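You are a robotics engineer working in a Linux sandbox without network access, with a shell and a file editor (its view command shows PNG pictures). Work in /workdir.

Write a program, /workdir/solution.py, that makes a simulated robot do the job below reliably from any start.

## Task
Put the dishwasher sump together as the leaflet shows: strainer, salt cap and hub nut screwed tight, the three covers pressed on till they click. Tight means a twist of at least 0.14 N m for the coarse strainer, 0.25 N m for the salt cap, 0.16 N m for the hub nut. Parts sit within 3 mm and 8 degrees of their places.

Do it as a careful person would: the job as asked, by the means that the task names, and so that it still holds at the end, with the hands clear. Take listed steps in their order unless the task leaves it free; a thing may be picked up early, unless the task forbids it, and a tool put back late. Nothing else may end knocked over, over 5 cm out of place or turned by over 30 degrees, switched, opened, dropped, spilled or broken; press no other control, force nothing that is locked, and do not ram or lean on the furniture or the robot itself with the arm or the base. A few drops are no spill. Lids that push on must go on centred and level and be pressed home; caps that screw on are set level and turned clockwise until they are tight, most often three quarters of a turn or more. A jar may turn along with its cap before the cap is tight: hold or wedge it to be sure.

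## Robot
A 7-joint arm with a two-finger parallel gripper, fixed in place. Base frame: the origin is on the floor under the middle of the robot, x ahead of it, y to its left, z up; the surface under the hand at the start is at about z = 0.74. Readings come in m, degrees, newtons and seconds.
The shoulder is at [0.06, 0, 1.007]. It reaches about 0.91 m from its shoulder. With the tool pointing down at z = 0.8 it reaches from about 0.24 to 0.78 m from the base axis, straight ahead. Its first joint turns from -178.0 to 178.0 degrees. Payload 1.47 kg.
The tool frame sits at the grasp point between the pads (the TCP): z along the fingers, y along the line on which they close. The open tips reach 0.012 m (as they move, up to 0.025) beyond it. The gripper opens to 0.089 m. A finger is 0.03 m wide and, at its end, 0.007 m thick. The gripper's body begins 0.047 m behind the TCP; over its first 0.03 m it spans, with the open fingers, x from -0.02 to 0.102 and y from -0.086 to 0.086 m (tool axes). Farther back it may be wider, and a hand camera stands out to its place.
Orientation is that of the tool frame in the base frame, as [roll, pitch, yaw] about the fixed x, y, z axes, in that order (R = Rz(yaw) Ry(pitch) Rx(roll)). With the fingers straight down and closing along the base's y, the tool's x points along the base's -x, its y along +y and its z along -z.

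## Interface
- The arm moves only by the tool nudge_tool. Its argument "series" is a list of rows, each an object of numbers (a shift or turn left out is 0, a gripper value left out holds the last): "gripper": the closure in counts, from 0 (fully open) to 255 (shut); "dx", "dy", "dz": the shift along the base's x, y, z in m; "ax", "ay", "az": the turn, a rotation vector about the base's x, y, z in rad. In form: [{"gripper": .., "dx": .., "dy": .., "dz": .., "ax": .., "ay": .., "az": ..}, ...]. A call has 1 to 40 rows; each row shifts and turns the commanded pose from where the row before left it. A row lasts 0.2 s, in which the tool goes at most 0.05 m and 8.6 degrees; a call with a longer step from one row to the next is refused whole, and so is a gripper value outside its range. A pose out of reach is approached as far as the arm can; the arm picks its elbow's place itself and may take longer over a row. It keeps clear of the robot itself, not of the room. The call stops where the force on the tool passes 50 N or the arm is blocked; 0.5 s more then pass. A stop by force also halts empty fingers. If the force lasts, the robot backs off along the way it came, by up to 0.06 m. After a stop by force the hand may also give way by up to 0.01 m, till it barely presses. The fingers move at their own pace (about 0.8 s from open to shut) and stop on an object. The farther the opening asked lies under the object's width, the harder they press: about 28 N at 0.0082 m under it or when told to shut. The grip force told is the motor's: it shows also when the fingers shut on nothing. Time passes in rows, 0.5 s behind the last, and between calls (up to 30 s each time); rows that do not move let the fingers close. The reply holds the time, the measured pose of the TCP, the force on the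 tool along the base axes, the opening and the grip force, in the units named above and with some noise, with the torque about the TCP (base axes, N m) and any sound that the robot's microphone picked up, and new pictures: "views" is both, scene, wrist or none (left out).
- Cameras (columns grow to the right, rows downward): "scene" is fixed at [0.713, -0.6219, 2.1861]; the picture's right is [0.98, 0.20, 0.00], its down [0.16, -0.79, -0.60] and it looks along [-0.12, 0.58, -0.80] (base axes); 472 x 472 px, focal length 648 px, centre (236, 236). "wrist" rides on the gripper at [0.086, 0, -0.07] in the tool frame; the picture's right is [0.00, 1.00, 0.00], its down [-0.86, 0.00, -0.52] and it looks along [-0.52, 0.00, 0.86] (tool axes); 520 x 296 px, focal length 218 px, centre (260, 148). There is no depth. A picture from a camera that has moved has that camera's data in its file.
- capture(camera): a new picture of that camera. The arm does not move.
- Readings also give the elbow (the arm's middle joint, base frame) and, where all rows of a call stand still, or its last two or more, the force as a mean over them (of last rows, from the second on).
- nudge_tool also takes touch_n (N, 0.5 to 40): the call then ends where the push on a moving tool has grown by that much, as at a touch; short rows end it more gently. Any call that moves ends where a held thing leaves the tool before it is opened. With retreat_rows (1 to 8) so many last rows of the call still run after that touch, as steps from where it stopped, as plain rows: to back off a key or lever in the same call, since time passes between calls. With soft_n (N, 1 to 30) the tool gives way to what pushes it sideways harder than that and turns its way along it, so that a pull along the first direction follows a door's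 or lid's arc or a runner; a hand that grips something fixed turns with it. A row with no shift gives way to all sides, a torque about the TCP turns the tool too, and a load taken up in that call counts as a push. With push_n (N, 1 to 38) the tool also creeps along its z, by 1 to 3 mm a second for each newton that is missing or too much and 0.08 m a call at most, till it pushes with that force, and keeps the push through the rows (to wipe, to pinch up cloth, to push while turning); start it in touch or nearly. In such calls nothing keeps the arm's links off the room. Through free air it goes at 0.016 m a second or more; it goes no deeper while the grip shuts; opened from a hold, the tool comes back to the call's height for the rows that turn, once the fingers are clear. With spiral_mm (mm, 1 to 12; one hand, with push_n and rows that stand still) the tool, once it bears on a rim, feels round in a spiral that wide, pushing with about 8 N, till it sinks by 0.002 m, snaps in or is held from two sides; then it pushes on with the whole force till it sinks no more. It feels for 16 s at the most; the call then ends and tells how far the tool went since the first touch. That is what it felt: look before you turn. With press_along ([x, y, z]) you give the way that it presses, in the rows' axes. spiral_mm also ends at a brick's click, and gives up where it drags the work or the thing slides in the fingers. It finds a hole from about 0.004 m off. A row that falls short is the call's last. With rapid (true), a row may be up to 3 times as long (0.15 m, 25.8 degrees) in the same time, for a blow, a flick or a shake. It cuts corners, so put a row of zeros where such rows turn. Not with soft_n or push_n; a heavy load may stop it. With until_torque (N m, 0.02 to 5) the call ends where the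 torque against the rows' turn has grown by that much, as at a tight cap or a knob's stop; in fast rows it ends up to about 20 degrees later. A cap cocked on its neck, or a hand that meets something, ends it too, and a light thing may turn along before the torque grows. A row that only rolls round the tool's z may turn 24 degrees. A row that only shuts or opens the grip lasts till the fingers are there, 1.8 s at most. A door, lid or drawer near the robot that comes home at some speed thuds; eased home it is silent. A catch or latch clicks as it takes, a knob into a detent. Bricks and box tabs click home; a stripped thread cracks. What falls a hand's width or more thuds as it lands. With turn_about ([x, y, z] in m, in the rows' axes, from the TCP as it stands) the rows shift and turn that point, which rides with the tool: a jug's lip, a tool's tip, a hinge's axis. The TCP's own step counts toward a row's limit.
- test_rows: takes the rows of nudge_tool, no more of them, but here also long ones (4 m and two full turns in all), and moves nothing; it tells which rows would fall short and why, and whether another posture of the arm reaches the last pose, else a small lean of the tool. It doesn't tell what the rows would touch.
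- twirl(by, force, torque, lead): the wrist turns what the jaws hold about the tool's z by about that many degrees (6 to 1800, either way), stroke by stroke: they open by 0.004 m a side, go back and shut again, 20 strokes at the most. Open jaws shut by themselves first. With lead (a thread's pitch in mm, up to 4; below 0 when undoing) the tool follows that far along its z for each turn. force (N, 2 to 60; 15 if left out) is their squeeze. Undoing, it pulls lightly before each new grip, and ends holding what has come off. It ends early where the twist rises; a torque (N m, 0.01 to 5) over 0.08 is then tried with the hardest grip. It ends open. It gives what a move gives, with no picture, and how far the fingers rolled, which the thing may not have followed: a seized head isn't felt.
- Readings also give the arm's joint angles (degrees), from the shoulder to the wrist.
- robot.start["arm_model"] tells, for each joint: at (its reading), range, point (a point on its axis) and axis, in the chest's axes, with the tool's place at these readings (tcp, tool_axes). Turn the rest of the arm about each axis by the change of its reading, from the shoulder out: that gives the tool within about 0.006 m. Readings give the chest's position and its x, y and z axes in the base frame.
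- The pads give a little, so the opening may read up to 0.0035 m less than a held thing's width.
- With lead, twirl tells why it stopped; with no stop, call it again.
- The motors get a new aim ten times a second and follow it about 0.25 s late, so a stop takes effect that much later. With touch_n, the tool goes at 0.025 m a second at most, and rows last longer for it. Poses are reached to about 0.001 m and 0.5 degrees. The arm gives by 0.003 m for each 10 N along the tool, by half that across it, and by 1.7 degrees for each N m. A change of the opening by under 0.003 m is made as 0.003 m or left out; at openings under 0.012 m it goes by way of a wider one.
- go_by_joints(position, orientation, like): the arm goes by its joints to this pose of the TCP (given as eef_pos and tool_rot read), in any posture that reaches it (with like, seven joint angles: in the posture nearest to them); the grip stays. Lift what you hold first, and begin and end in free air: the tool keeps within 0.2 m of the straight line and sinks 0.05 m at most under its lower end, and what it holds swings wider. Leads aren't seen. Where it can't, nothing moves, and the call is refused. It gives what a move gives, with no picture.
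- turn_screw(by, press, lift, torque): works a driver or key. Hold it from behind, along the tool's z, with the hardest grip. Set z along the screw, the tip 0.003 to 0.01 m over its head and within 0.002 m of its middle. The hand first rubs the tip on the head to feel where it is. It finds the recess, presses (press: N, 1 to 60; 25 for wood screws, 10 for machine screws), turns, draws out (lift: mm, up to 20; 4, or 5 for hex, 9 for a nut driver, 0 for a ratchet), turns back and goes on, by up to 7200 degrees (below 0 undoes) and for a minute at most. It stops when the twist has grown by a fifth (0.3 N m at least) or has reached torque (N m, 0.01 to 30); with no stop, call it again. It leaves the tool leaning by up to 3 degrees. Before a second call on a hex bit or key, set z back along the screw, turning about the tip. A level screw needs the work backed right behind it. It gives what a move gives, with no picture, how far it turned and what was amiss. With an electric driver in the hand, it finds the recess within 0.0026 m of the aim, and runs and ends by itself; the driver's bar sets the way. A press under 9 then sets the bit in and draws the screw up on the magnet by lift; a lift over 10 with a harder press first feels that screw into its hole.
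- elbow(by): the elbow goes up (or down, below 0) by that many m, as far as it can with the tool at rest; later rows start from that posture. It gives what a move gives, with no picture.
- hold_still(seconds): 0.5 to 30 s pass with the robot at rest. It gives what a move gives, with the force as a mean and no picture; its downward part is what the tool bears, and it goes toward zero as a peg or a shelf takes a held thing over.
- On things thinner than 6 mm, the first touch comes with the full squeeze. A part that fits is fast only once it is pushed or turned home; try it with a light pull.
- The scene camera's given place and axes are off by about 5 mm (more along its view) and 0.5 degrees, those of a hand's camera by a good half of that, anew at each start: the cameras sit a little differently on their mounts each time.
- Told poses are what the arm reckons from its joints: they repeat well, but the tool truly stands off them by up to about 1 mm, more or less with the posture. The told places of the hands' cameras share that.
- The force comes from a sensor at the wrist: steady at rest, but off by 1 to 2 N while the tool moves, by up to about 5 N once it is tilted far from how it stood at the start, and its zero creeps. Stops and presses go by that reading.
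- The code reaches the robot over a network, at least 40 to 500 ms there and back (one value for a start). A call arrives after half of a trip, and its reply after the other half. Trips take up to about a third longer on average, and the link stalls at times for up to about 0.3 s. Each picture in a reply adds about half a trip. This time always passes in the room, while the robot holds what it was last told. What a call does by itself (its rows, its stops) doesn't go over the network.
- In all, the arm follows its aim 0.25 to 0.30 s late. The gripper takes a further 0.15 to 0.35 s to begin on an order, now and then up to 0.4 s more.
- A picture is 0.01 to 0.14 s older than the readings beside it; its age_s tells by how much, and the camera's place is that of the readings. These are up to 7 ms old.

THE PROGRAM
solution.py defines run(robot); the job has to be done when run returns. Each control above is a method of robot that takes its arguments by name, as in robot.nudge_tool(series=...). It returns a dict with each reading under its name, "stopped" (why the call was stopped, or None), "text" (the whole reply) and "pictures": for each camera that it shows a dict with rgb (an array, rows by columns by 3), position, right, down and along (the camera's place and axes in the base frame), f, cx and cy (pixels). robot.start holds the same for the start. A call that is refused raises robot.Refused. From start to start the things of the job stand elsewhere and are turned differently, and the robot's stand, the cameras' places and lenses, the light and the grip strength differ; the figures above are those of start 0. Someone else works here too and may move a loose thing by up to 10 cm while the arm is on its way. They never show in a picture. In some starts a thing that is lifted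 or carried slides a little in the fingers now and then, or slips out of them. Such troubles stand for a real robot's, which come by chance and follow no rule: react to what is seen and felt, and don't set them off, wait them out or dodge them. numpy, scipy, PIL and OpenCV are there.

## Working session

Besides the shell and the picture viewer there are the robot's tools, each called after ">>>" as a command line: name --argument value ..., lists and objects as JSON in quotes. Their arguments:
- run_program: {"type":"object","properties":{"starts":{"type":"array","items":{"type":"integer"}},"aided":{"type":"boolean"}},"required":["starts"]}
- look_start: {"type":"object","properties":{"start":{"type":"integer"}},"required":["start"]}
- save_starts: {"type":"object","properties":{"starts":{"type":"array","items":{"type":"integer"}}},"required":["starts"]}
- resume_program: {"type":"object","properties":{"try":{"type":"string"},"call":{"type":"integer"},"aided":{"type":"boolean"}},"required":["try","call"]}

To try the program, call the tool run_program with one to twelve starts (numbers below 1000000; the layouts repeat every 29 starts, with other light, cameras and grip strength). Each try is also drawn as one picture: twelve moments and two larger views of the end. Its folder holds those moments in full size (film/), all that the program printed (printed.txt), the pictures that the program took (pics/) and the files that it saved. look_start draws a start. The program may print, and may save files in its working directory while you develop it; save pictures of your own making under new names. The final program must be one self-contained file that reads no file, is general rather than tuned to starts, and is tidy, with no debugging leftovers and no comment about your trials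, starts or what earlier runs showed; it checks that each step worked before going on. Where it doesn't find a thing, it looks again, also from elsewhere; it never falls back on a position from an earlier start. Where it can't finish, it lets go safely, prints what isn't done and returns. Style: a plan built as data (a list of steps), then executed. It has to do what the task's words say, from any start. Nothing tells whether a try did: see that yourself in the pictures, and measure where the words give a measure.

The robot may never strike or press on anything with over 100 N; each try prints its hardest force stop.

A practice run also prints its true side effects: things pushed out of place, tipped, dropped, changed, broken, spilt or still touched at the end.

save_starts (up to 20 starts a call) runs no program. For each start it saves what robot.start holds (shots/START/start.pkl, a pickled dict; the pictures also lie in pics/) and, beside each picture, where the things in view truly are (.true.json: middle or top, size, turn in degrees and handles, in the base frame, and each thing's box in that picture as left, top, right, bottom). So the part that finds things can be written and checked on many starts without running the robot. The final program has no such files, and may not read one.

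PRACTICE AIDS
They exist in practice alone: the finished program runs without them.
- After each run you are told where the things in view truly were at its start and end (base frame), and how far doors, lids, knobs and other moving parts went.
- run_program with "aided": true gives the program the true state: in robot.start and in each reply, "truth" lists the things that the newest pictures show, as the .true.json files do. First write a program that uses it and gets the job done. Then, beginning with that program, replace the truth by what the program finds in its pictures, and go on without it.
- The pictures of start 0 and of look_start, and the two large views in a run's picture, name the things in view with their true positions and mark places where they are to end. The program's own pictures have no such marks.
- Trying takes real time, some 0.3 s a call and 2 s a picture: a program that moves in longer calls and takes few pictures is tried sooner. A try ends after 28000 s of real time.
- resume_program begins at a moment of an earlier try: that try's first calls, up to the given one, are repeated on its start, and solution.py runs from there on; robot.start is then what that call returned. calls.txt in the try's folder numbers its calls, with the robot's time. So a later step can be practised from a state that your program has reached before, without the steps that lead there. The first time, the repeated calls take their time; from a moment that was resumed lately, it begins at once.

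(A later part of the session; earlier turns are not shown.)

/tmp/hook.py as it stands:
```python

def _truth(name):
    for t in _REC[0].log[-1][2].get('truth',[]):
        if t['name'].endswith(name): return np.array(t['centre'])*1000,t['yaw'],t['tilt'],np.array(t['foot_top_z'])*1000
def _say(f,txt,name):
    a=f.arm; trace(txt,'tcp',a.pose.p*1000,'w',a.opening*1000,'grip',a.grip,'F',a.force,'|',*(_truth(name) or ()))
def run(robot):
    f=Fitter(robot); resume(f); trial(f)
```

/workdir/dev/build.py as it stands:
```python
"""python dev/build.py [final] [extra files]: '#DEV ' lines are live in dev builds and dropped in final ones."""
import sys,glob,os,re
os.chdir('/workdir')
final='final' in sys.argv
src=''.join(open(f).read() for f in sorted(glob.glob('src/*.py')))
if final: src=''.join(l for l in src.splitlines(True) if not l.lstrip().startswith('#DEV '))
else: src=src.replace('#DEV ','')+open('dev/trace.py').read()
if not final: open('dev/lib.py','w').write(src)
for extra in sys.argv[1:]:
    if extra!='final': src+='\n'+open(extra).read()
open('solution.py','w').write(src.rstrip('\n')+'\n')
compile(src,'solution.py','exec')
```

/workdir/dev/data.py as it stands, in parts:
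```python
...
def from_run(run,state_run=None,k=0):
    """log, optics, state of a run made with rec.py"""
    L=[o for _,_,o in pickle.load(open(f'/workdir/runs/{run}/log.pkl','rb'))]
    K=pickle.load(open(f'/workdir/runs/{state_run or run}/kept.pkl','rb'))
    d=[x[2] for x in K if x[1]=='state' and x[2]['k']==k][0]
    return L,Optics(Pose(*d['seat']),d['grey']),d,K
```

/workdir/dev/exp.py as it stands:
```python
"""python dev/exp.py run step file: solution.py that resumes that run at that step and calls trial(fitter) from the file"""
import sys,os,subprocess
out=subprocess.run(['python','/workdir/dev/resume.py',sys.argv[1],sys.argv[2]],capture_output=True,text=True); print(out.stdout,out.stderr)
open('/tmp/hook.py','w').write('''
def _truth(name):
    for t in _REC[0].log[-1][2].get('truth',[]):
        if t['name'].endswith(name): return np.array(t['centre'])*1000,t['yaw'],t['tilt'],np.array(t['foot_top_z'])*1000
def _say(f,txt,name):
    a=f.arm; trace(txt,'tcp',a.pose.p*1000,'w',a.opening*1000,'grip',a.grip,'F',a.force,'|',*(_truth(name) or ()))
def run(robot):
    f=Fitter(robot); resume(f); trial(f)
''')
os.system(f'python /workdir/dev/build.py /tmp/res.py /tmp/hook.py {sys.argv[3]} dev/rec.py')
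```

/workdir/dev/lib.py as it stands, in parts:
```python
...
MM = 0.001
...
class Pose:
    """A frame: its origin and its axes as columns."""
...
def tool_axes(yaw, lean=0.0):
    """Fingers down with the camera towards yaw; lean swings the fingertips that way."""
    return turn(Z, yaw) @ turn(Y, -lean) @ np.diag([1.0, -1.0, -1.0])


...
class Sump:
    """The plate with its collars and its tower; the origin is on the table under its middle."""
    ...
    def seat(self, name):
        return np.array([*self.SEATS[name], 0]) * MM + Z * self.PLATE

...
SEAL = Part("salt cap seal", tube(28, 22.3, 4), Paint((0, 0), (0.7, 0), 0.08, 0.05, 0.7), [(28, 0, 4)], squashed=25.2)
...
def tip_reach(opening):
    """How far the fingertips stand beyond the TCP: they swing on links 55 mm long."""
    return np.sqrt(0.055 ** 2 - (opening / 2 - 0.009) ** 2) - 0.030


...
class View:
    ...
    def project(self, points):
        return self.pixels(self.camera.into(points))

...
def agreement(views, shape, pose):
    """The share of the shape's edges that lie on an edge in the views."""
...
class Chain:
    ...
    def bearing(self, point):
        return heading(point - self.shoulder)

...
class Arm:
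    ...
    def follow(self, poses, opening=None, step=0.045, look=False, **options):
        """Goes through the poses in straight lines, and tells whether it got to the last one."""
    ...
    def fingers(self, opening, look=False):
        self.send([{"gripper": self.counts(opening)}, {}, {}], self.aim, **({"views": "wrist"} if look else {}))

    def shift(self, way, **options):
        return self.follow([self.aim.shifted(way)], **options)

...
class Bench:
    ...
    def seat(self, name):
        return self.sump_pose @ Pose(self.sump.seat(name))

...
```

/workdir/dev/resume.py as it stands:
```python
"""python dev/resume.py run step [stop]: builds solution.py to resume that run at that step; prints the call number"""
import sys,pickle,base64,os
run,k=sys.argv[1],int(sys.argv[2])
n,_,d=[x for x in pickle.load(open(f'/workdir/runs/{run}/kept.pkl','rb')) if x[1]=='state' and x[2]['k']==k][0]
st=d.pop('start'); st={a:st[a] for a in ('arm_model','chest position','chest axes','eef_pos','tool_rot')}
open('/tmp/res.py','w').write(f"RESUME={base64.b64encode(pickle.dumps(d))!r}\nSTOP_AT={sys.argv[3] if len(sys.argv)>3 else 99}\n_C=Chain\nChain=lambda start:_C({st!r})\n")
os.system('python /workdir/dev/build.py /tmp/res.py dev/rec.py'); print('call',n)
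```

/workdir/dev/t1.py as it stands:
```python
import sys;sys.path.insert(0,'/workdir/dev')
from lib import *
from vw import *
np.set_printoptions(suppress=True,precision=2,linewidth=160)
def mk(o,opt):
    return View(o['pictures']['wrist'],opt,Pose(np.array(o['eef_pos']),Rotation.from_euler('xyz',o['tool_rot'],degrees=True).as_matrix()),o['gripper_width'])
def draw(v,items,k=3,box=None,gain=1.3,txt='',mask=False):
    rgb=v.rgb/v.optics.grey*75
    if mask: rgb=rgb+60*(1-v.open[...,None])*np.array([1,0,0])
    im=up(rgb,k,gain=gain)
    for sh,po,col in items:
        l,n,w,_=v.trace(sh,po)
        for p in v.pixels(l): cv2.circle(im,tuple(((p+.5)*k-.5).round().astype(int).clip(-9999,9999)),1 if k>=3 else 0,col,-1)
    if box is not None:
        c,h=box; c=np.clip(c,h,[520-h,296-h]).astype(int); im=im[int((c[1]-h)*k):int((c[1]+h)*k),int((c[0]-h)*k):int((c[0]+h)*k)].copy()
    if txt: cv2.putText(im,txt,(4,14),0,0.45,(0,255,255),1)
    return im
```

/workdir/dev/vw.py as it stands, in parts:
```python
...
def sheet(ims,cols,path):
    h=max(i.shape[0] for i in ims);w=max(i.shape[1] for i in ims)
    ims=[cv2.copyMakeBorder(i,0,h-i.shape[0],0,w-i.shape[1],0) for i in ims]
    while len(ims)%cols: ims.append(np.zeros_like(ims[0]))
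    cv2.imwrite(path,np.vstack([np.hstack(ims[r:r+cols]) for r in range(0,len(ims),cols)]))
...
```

```bash
cd /workdir && cat > /tmp/q.py <<'E'
import sys;sys.path.insert(0,'/workdir/dev')
from data import *
L,opt,d,K=from_run('017_start2','014_start2',6)
ims=[]
for n,kind,k in K:
    if kind=='gauge':
        v=mk(L[n],opt)
        for key in('before','after'):
            p=Pose(*k[key]); ims.append(draw(v,[(SEAL.shape,p,(0,255,0))],4,(v.project(p.p),70),txt=f'{n} {key} {agreement([v],SEAL.shape,p):.2f}',mask=True))
v=mk(L[14],opt); p=Pose(*d['sump'])@Pose(Sump().seat('salt')); ims.append(draw(v,[(SEAL.shape,p,(0,255,0))],4,(v.project(p.p),70),mask=True,gain=2))
ims.append(draw(v,[],4,(v.project(p.p),70),gain=2))
sheet(ims,3,'/workdir/v/a.png')
E
python /tmp/q.py; tail -5 runs/017_start2/calls.txt
```

```text
244 488.0 s nudge_tool
245 489.7 s nudge_tool
246 491.1 s nudge_tool
247 493.0 s nudge_tool
248 494.5 s nudge_toolTraceback (most recent call last):
  File "/tmp/q.py", line 7, in <module>
    v=mk(L[n],opt)
         ~^^^
IndexError: list index out of range
```

```bash
cd /workdir && sed -i "s#    return L,Optics(Pose(\*d\['seat'\]),d\['grey'\]),d,K#    return L,Optics(Pose(*d['seat']),d['grey']),d,pickle.load(open(f'/workdir/runs/{run}/kept.pkl','rb'))#" dev/data.py && python /tmp/q.py
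```

```text
(no output)
```

View /workdir/v/a.png

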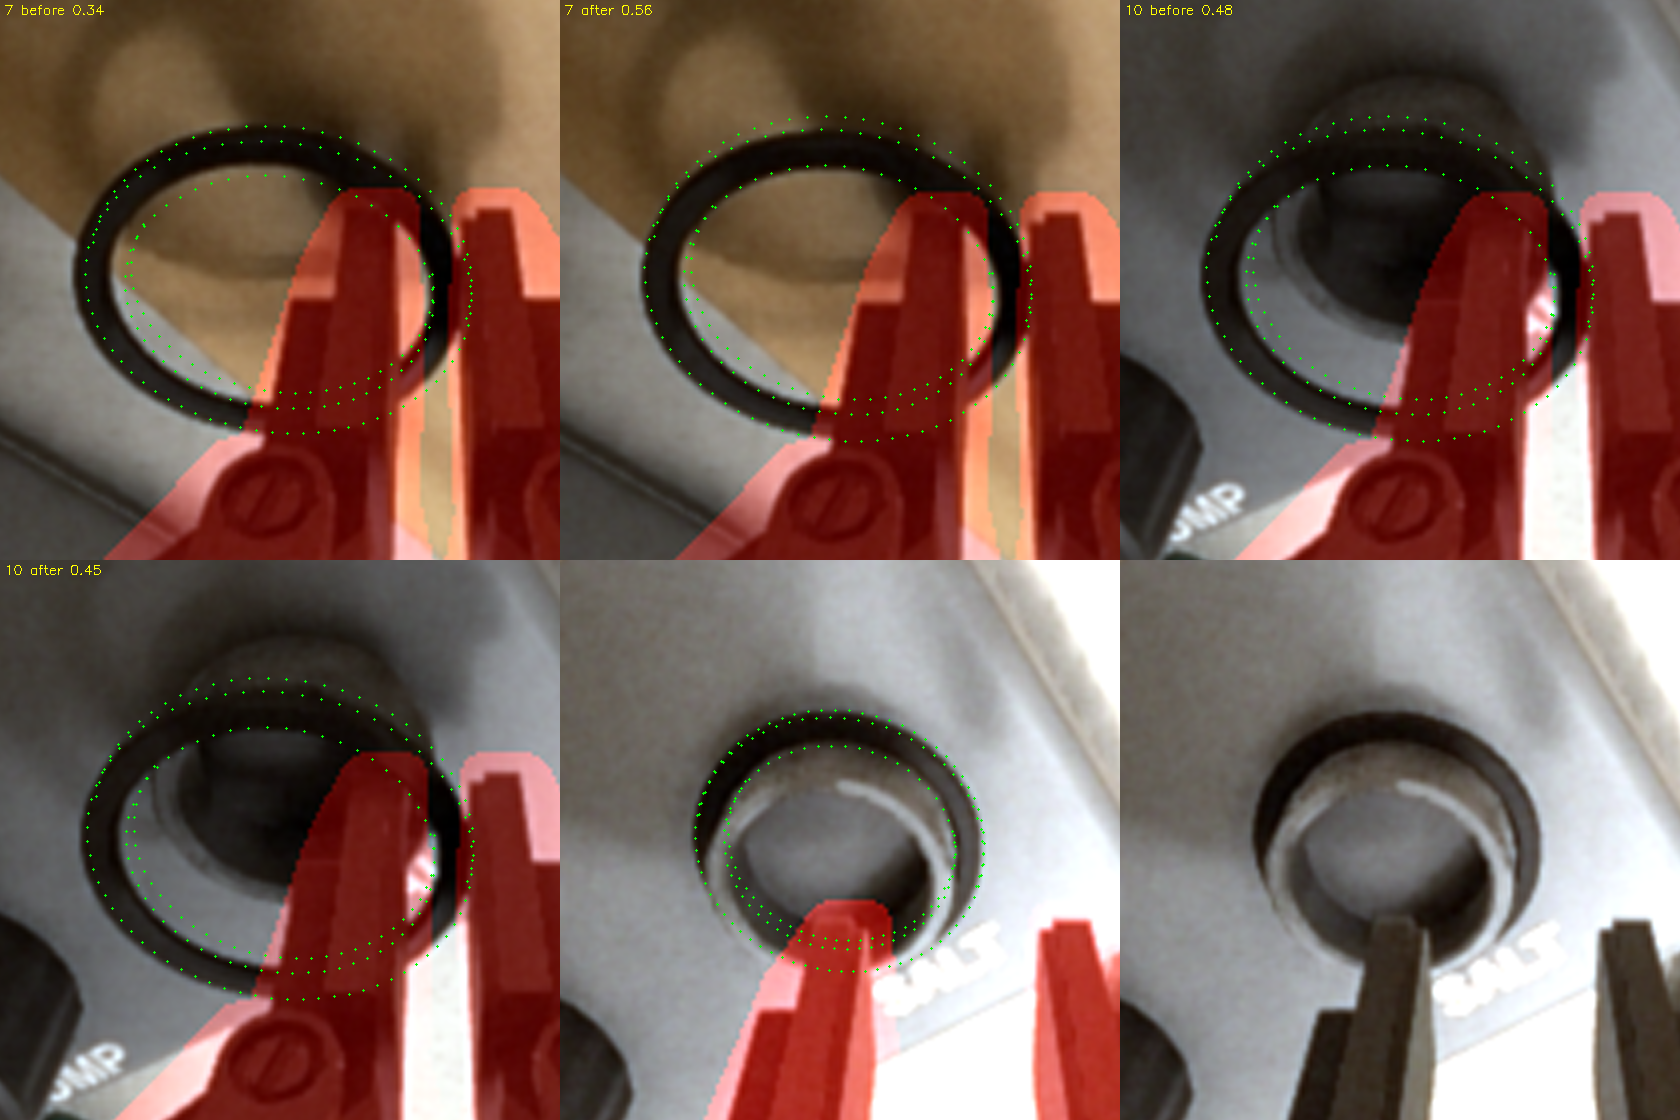

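```bash
cd /workdir && cat > /tmp/e4.py <<'E'
def trial(f):
    arm,pilot,b=f.arm,f.pilot,f.bench
    arm.aim=arm.pose; arm.asked=0
    arm.shift(np.array(OFF)*MM); _say(f,'off','seal')
    arm.shift(-Z*0.007,step=0.002,touch_n=3,look=True); _say(f,'down','seal')
    arm.fingers(0.024,look=True); _say(f,'open','seal')
    arm.shift(Z*0.03,look=True); _say(f,'away','seal')
E
(echo "OFF=[2.5,0,0]"; cat /tmp/e4.py) > /tmp/e5.py; python dev/exp.py 014_start2 6 /tmp/e5.py
```

```text
call 211
 
```

>>> resume_program --try "017_start2" --call 245 --aided true

```text
start 2: the program ran to its end; ended at 496 s after 4 calls; force stops 0; side effects: none; picture: runs/018_start2/film.png
truly, at the start (base frame, m): dishwasher sump middle [0.512, 0.215, 0.811], turned -45.0 degrees; pump impeller middle [0.115, 0.465, 0.752], turned 104.0 degrees; mesh filter middle [0.35, 0.344, 0.771], turned -51.0 degrees; flood float middle [0.47, 0.439, 0.751], turned 125.0 degrees; salt cap seal middle [0.596, -0.035, 0.763], turned -52.0 degrees; bearing ring middle [0.647, -0.1, 0.763], turned -52.0 degrees; spray arm middle [0.754, -0.154, 0.761], turned -149.0 degrees; thrust washer middle [0.722, -0.042, 0.762], turned -52.0 degrees; valve cap middle [0.219, 0.466, 0.766], turned -45.0 degrees; pump cover middle [0.272, 0.413, 0.767], turned -45.0 degrees; coarse strainer middle [0.352, 0.168, 0.768], turned 36.0 degrees; float dome middle [0.335, 0.527, 0.772], turned -60.0 degrees; salt cap middle [0.491, 0.001, 0.751], turned 6.0 degrees; hub nut middle [0.733, 0.075, 0.762], turned 76.0 degrees; sump parts board middle [0.275, 0.409, 0.748], turned -45.0 degrees; sump leaflet middle [0.72, 0.422, 0.873], turned -47.0 degrees
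truly, at the end (base frame, m): dishwasher sump middle [0.512, 0.215, 0.811], turned -45.0 degrees; mesh filter middle [0.35, 0.344, 0.771], turned -51.0 degrees; flood float middle [0.625, 0.187, 0.789], turned 102.0 degrees; salt cap seal middle [0.548, 0.109, 0.789], turned -55.0 degrees; bearing ring middle [0.647, -0.1, 0.763], turned -52.0 degrees; spray arm middle [0.754, -0.154, 0.761], turned -149.0 degrees; thrust washer middle [0.722, -0.042, 0.762], turned -52.0 degrees; valve cap middle [0.484, 0.328, 0.792], turned -75.0 degrees; pump cover middle [0.471, 0.174, 0.794], turned -103.0 degrees; coarse strainer middle [0.352, 0.168, 0.768], turned 36.0 degrees; float dome middle [0.625, 0.187, 0.798], turned -106.0 degrees; salt cap middle [0.491, 0.001, 0.751], turned 6.0 degrees; hub nut middle [0.733, 0.074, 0.762], turned 76.0 degrees; spray arm board middle [0.717, -0.036, 0.752], turned -52.0 degrees; sump leaflet middle [0.72, 0.422, 0.873], turned -47.0 degrees; sump parts board middle [0.275, 0.409, 0.748], turned -45.0 degrees
```

```bash
cd /workdir && cut -c1-200 runs/018_start2/log.txt | grep -v nudge_tool; (echo "OFF=[0,2.5,0]"; cat /tmp/e4.py) > /tmp/e5.py; python dev/exp.py 014_start2 6 /tmp/e5.py
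```

```text
[1] off tcp [553.2  86.1 822.2] w 9.50 grip 28.10 F [ 0.4 -0.1 -0.1] | [550. 109. 801.] -49.00 3 [797. 805.]
[2] down tcp [553.1  86.1 819.5] w 9.50 grip 27.80 F [ 0.1 -0.3  0.5] | [550. 109. 798.] -49.00 3 [794. 802.]
[3] open tcp [553.1  86.1 819.5] w 24.10 grip 0.00 F [ 0.3 -0.1  0.2] | [548. 109. 789.] -55.00 19 [774. 804.]
[4] away tcp [553.5  86.1 849.5] w 24.10 grip 0.20 F [ 0.1 -0.1  0.2] | [548. 109. 789.] -55.00 19 [774. 804.]
[4] wall 6.51 cpu 0.06 pics 3
call 211
 
```

>>> resume_program --try "017_start2" --call 245 --aided true

```text
start 2: the program ran to its end; ended at 496 s after 4 calls; force stops 0; side effects: none; picture: runs/019_start2/film.png
truly, at the start (base frame, m): dishwasher sump middle [0.512, 0.215, 0.811], turned -45.0 degrees; pump impeller middle [0.115, 0.465, 0.752], turned 104.0 degrees; mesh filter middle [0.35, 0.344, 0.771], turned -51.0 degrees; flood float middle [0.47, 0.439, 0.751], turned 125.0 degrees; salt cap seal middle [0.596, -0.035, 0.763], turned -52.0 degrees; bearing ring middle [0.647, -0.1, 0.763], turned -52.0 degrees; spray arm middle [0.754, -0.154, 0.761], turned -149.0 degrees; thrust washer middle [0.722, -0.042, 0.762], turned -52.0 degrees; valve cap middle [0.219, 0.466, 0.766], turned -45.0 degrees; pump cover middle [0.272, 0.413, 0.767], turned -45.0 degrees; coarse strainer middle [0.352, 0.168, 0.768], turned 36.0 degrees; float dome middle [0.335, 0.527, 0.772], turned -60.0 degrees; salt cap middle [0.491, 0.001, 0.751], turned 6.0 degrees; hub nut middle [0.733, 0.075, 0.762], turned 76.0 degrees; sump parts board middle [0.275, 0.409, 0.748], turned -45.0 degrees; sump leaflet middle [0.72, 0.422, 0.873], turned -47.0 degrees
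truly, at the end (base frame, m): dishwasher sump middle [0.512, 0.215, 0.811], turned -45.0 degrees; mesh filter middle [0.35, 0.344, 0.771], turned -51.0 degrees; flood float middle [0.625, 0.187, 0.789], turned 102.0 degrees; salt cap seal middle [0.547, 0.109, 0.788], turned -52.0 degrees; bearing ring middle [0.647, -0.1, 0.763], turned -52.0 degrees; spray arm middle [0.754, -0.154, 0.761], turned -149.0 degrees; thrust washer middle [0.722, -0.042, 0.762], turned -52.0 degrees; valve cap middle [0.484, 0.328, 0.792], turned -75.0 degrees; pump cover middle [0.471, 0.174, 0.794], turned -103.0 degrees; coarse strainer middle [0.352, 0.168, 0.768], turned 36.0 degrees; float dome middle [0.625, 0.187, 0.798], turned -106.0 degrees; salt cap middle [0.491, 0.001, 0.751], turned 6.0 degrees; hub nut middle [0.733, 0.074, 0.762], turned 76.0 degrees; spray arm board middle [0.717, -0.036, 0.752], turned -52.0 degrees; sump leaflet middle [0.72, 0.422, 0.873], turned -47.0 degrees; sump parts board middle [0.275, 0.409, 0.748], turned -45.0 degrees
```

```bash
cd /workdir && cut -c1-200 runs/019_start2/log.txt | grep -v nudge_tool
```

```text
[1] off tcp [550.7  87.9 822.2] w 9.50 grip 28.10 F [ 0.4 -0.1 -0.1] | [547. 111. 801.] -49.00 3 [797. 805.]
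[2] down tcp [550.6  87.6 819.5] w 9.50 grip 27.70 F [ 0.2 -0.1  0.5] | [547. 111. 798.] -49.00 3 [794. 802.]
[3] open tcp [550.6  87.7 819.5] w 24.10 grip 0.10 F [ 0.3 -0.1  0.1] | [547. 109. 788.] -52.00 17 [774. 801.]
[4] away tcp [550.5  89.  849.5] w 24.10 grip 0.10 F [ 0.1 -0.2  0.2] | [547. 109. 788.] -52.00 17 [774. 801.]
[4] wall 6.17 cpu 0.05 pics 3
```

```bash
cd /workdir && cat > /tmp/e6.py <<'E'
def trial(f):
    arm,pilot,b=f.arm,f.pilot,f.bench
    arm.aim=arm.pose
    seat=b.seat('salt').p; Rs=tool_axes(arm.chain.bearing(seat))
    arm.follow([Pose(seat+Z*0.055,Rs)],0.046,look=True); _say(f,'over','seal')
    arm.follow([Pose(seat+Z*(0.002+tip_reach(0.046)),Rs)],step=0.002,touch_n=3,look=True); _say(f,'touch','seal')
    for k in range(8):
        arm.shift(-Z*0.002); _say(f,'push','seal')
        if arm.force[2]>12: break
    arm.shift(Z*0.03,look=True); _say(f,'away','seal')
E
python dev/exp.py 014_start2 6 /tmp/e6.py
```

```text
call 211
 
```

>>> resume_program --try "018_start2" --call 249 --aided true

```text
start 2: the program ran to its end; ended at 514 s after 11 calls; force stops 0; side effects: none; picture: runs/020_start2/film.png
truly, at the start (base frame, m): dishwasher sump middle [0.512, 0.215, 0.811], turned -45.0 degrees; pump impeller middle [0.115, 0.465, 0.752], turned 104.0 degrees; mesh filter middle [0.35, 0.344, 0.771], turned -51.0 degrees; flood float middle [0.47, 0.439, 0.751], turned 125.0 degrees; salt cap seal middle [0.596, -0.035, 0.763], turned -52.0 degrees; bearing ring middle [0.647, -0.1, 0.763], turned -52.0 degrees; spray arm middle [0.754, -0.154, 0.761], turned -149.0 degrees; thrust washer middle [0.722, -0.042, 0.762], turned -52.0 degrees; valve cap middle [0.219, 0.466, 0.766], turned -45.0 degrees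; pump cover middle [0.272, 0.413, 0.767], turned -45.0 degrees; coarse strainer middle [0.352, 0.168, 0.768], turned 36.0 degrees; float dome middle [0.335, 0.527, 0.772], turned -60.0 degrees; salt cap middle [0.491, 0.001, 0.751], turned 6.0 degrees; hub nut middle [0.733, 0.075, 0.762], turned 76.0 degrees; sump parts board middle [0.275, 0.409, 0.748], turned -45.0 degrees; sump leaflet middle [0.72, 0.422, 0.873], turned -47.0 degrees
truly, at the end (base frame, m): dishwasher sump middle [0.512, 0.215, 0.811], turned -45.0 degrees; mesh filter middle [0.35, 0.344, 0.771], turned -51.0 degrees; flood float middle [0.625, 0.187, 0.789], turned 102.0 degrees; salt cap seal middle [0.547, 0.108, 0.78], turned -53.0 degrees; bearing ring middle [0.647, -0.1, 0.763], turned -52.0 degrees; spray arm middle [0.754, -0.154, 0.761], turned -149.0 degrees; thrust washer middle [0.722, -0.042, 0.762], turned -52.0 degrees; valve cap middle [0.484, 0.328, 0.792], turned -75.0 degrees; pump cover middle [0.471, 0.174, 0.794], turned -103.0 degrees; coarse strainer middle [0.352, 0.168, 0.768], turned 36.0 degrees; float dome middle [0.625, 0.187, 0.798], turned -106.0 degrees; salt cap middle [0.491, 0.001, 0.751], turned 6.0 degrees; hub nut middle [0.733, 0.074, 0.762], turned 76.0 degrees; spray arm board middle [0.717, -0.036, 0.752], turned -52.0 degrees; sump leaflet middle [0.72, 0.422, 0.873], turned -47.0 degrees; sump parts board middle [0.275, 0.409, 0.748], turned -45.0 degrees
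```

>>> resume_program --try "019_start2" --call 249 --aided true

```text
start 2: the program ran to its end; ended at 514 s after 11 calls; force stops 0; side effects: none; picture: runs/021_start2/film.png
truly, at the start (base frame, m): dishwasher sump middle [0.512, 0.215, 0.811], turned -45.0 degrees; pump impeller middle [0.115, 0.465, 0.752], turned 104.0 degrees; mesh filter middle [0.35, 0.344, 0.771], turned -51.0 degrees; flood float middle [0.47, 0.439, 0.751], turned 125.0 degrees; salt cap seal middle [0.596, -0.035, 0.763], turned -52.0 degrees; bearing ring middle [0.647, -0.1, 0.763], turned -52.0 degrees; spray arm middle [0.754, -0.154, 0.761], turned -149.0 degrees; thrust washer middle [0.722, -0.042, 0.762], turned -52.0 degrees; valve cap middle [0.219, 0.466, 0.766], turned -45.0 degrees; pump cover middle [0.272, 0.413, 0.767], turned -45.0 degrees; coarse strainer middle [0.352, 0.168, 0.768], turned 36.0 degrees; float dome middle [0.335, 0.527, 0.772], turned -60.0 degrees; salt cap middle [0.491, 0.001, 0.751], turned 6.0 degrees; hub nut middle [0.733, 0.075, 0.762], turned 76.0 degrees; sump parts board middle [0.275, 0.409, 0.748], turned -45.0 degrees; sump leaflet middle [0.72, 0.422, 0.873], turned -47.0 degrees
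truly, at the end (base frame, m): dishwasher sump middle [0.512, 0.215, 0.811], turned -45.0 degrees; mesh filter middle [0.35, 0.344, 0.771], turned -51.0 degrees; flood float middle [0.625, 0.187, 0.789], turned 102.0 degrees; salt cap seal middle [0.548, 0.108, 0.78], turned -47.0 degrees; bearing ring middle [0.647, -0.1, 0.763], turned -52.0 degrees; spray arm middle [0.754, -0.154, 0.761], turned -149.0 degrees; thrust washer middle [0.722, -0.042, 0.762], turned -52.0 degrees; valve cap middle [0.484, 0.328, 0.792], turned -75.0 degrees; pump cover middle [0.471, 0.174, 0.794], turned -103.0 degrees; coarse strainer middle [0.352, 0.168, 0.768], turned 36.0 degrees; float dome middle [0.625, 0.187, 0.798], turned -106.0 degrees; salt cap middle [0.491, 0.001, 0.751], turned 6.0 degrees; hub nut middle [0.733, 0.074, 0.762], turned 76.0 degrees; spray arm board middle [0.717, -0.036, 0.752], turned -52.0 degrees; sump leaflet middle [0.72, 0.422, 0.873], turned -47.0 degrees; sump parts board middle [0.275, 0.409, 0.748], turned -45.0 degrees
```

```bash
cd /workdir && cut -c1-200 runs/020_start2/log.txt runs/021_start2/log.txt | grep -v nudge_tool
```

```text
[1] over tcp [547.6 109.8 833. ] w 45.90 grip 0.00 F [ 0.4  0.1 -0. ] | [548. 109. 789.] -55.00 19 [774. 804.]
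[2] touch tcp [547.8 110.3 817.9] w 45.90 grip 0.50 F [0.1 0.3 0.6] | [548. 109. 789.] -55.00 20 [774. 804.]
[3] push tcp [547.8 110.1 816.9] w 46.20 grip 0.90 F [-1.   1.4  2.7] | [548. 109. 788.] -55.00 18 [774. 802.]
[4] push tcp [547.7 110.  816.1] w 46.20 grip 1.50 F [-1.6  1.9  4.2] | [548. 109. 788.] -55.00 18 [775. 801.]
[5] push tcp [547.6 110.  815.4] w 46.90 grip 1.70 F [-3.2  0.9  7.5] | [548. 109. 788.] -55.00 17 [775. 801.]
[6] push tcp [547.5 109.8 814.9] w 47.30 grip 2.70 F [-4.2  1.5  9.6] | [548. 109. 787.] -55.00 16 [775. 800.]
[7] push tcp [547.3 109.2 807.8] w 45.90 grip 0.10 F [-1.7  0.1  4. ] | [547. 108. 780.] -53.00 0 [778. 782.]
[8] push tcp [547.6 109.3 805.7] w 45.90 grip 0.00 F [0.3 0.1 0.2] | [547. 108. 780.] -53.00 0 [778. 782.]
[9] push tcp [547.7 109.1 805. ] w 45.90 grip 0.00 F [-0.6 -0.   2.8] | [547. 108. 780.] -53.00 0 [778. 782.]
[10] push tcp [547.7 109.1 805. ] w 45.90 grip 0.10 F [-2.6 -0.6  6.3] | [547. 108. 780.] -53.00 0 [778. 782.]
[11] away tcp [547.4 109.  831.6] w 45.90 grip 0.00 F [0.2 0.1 0.2] | [547. 108. 780.] -53.00 0 [778. 782.]
[11] wall 22.22 cpu 0.07 pics 4
[1] over tcp [548.  109.3 832.8] w 45.90 grip 0.00 F [0.4 0.1 0.1] | [547. 109. 788.] -52.00 17 [774. 801.]
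[2] touch tcp [547.8 109.8 819.8] w 45.90 grip 0.00 F [ 0.3  0.1 -0.1] | [548. 108. 780.] -47.00 0 [778. 782.]
[3] push tcp [548.2 109.7 817.5] w 45.90 grip 0.10 F [ 0.3  0.1 -0. ] | [548. 108. 780.] -47.00 0 [778. 782.]
[4] push tcp [548.5 109.8 815.3] w 45.90 grip 0.00 F [0.2 0.  0. ] | [548. 108. 780.] -47.00 0 [778. 782.]
[5] push tcp [547.5 109.7 813.5] w 45.90 grip 0.00 F [ 0.4  0.  -0. ] | [548. 108. 780.] -47.00 0 [778. 782.]
[6] push tcp [547.7 109.6 811.5] w 45.90 grip 0.00 F [ 0.3  0.1 -0. ] | [548. 108. 780.] -47.00 0 [778. 782.]
[7] push tcp [547.4 109.6 809.7] w 45.90 grip 0.00 F [0.3 0.1 0.2] | [548. 108. 780.] -47.00 0 [778. 782.]
[8] push tcp [547.7 109.6 807.4] w 45.90 grip 0.10 F [0.3 0.  0.2] | [548. 108. 780.] -47.00 0 [778. 782.]
[9] push tcp [548.  109.6 805.5] w 45.90 grip 0.10 F [0.4 0.  0.2] | [548. 108. 780.] -47.00 0 [778. 782.]
[10] push tcp [548.2 109.7 805.1] w 45.90 grip 0.20 F [-1.2 -0.1  3.3] | [548. 108. 780.] -47.00 0 [778. 782.]
[11] away tcp [547.8 109.7 833.9] w 45.90 grip 0.10 F [ 0.2 -0.1  0.3] | [548. 108. 780.] -47.00 0 [778. 782.]
[11] wall 14.41 cpu 0.06 pics 4
```

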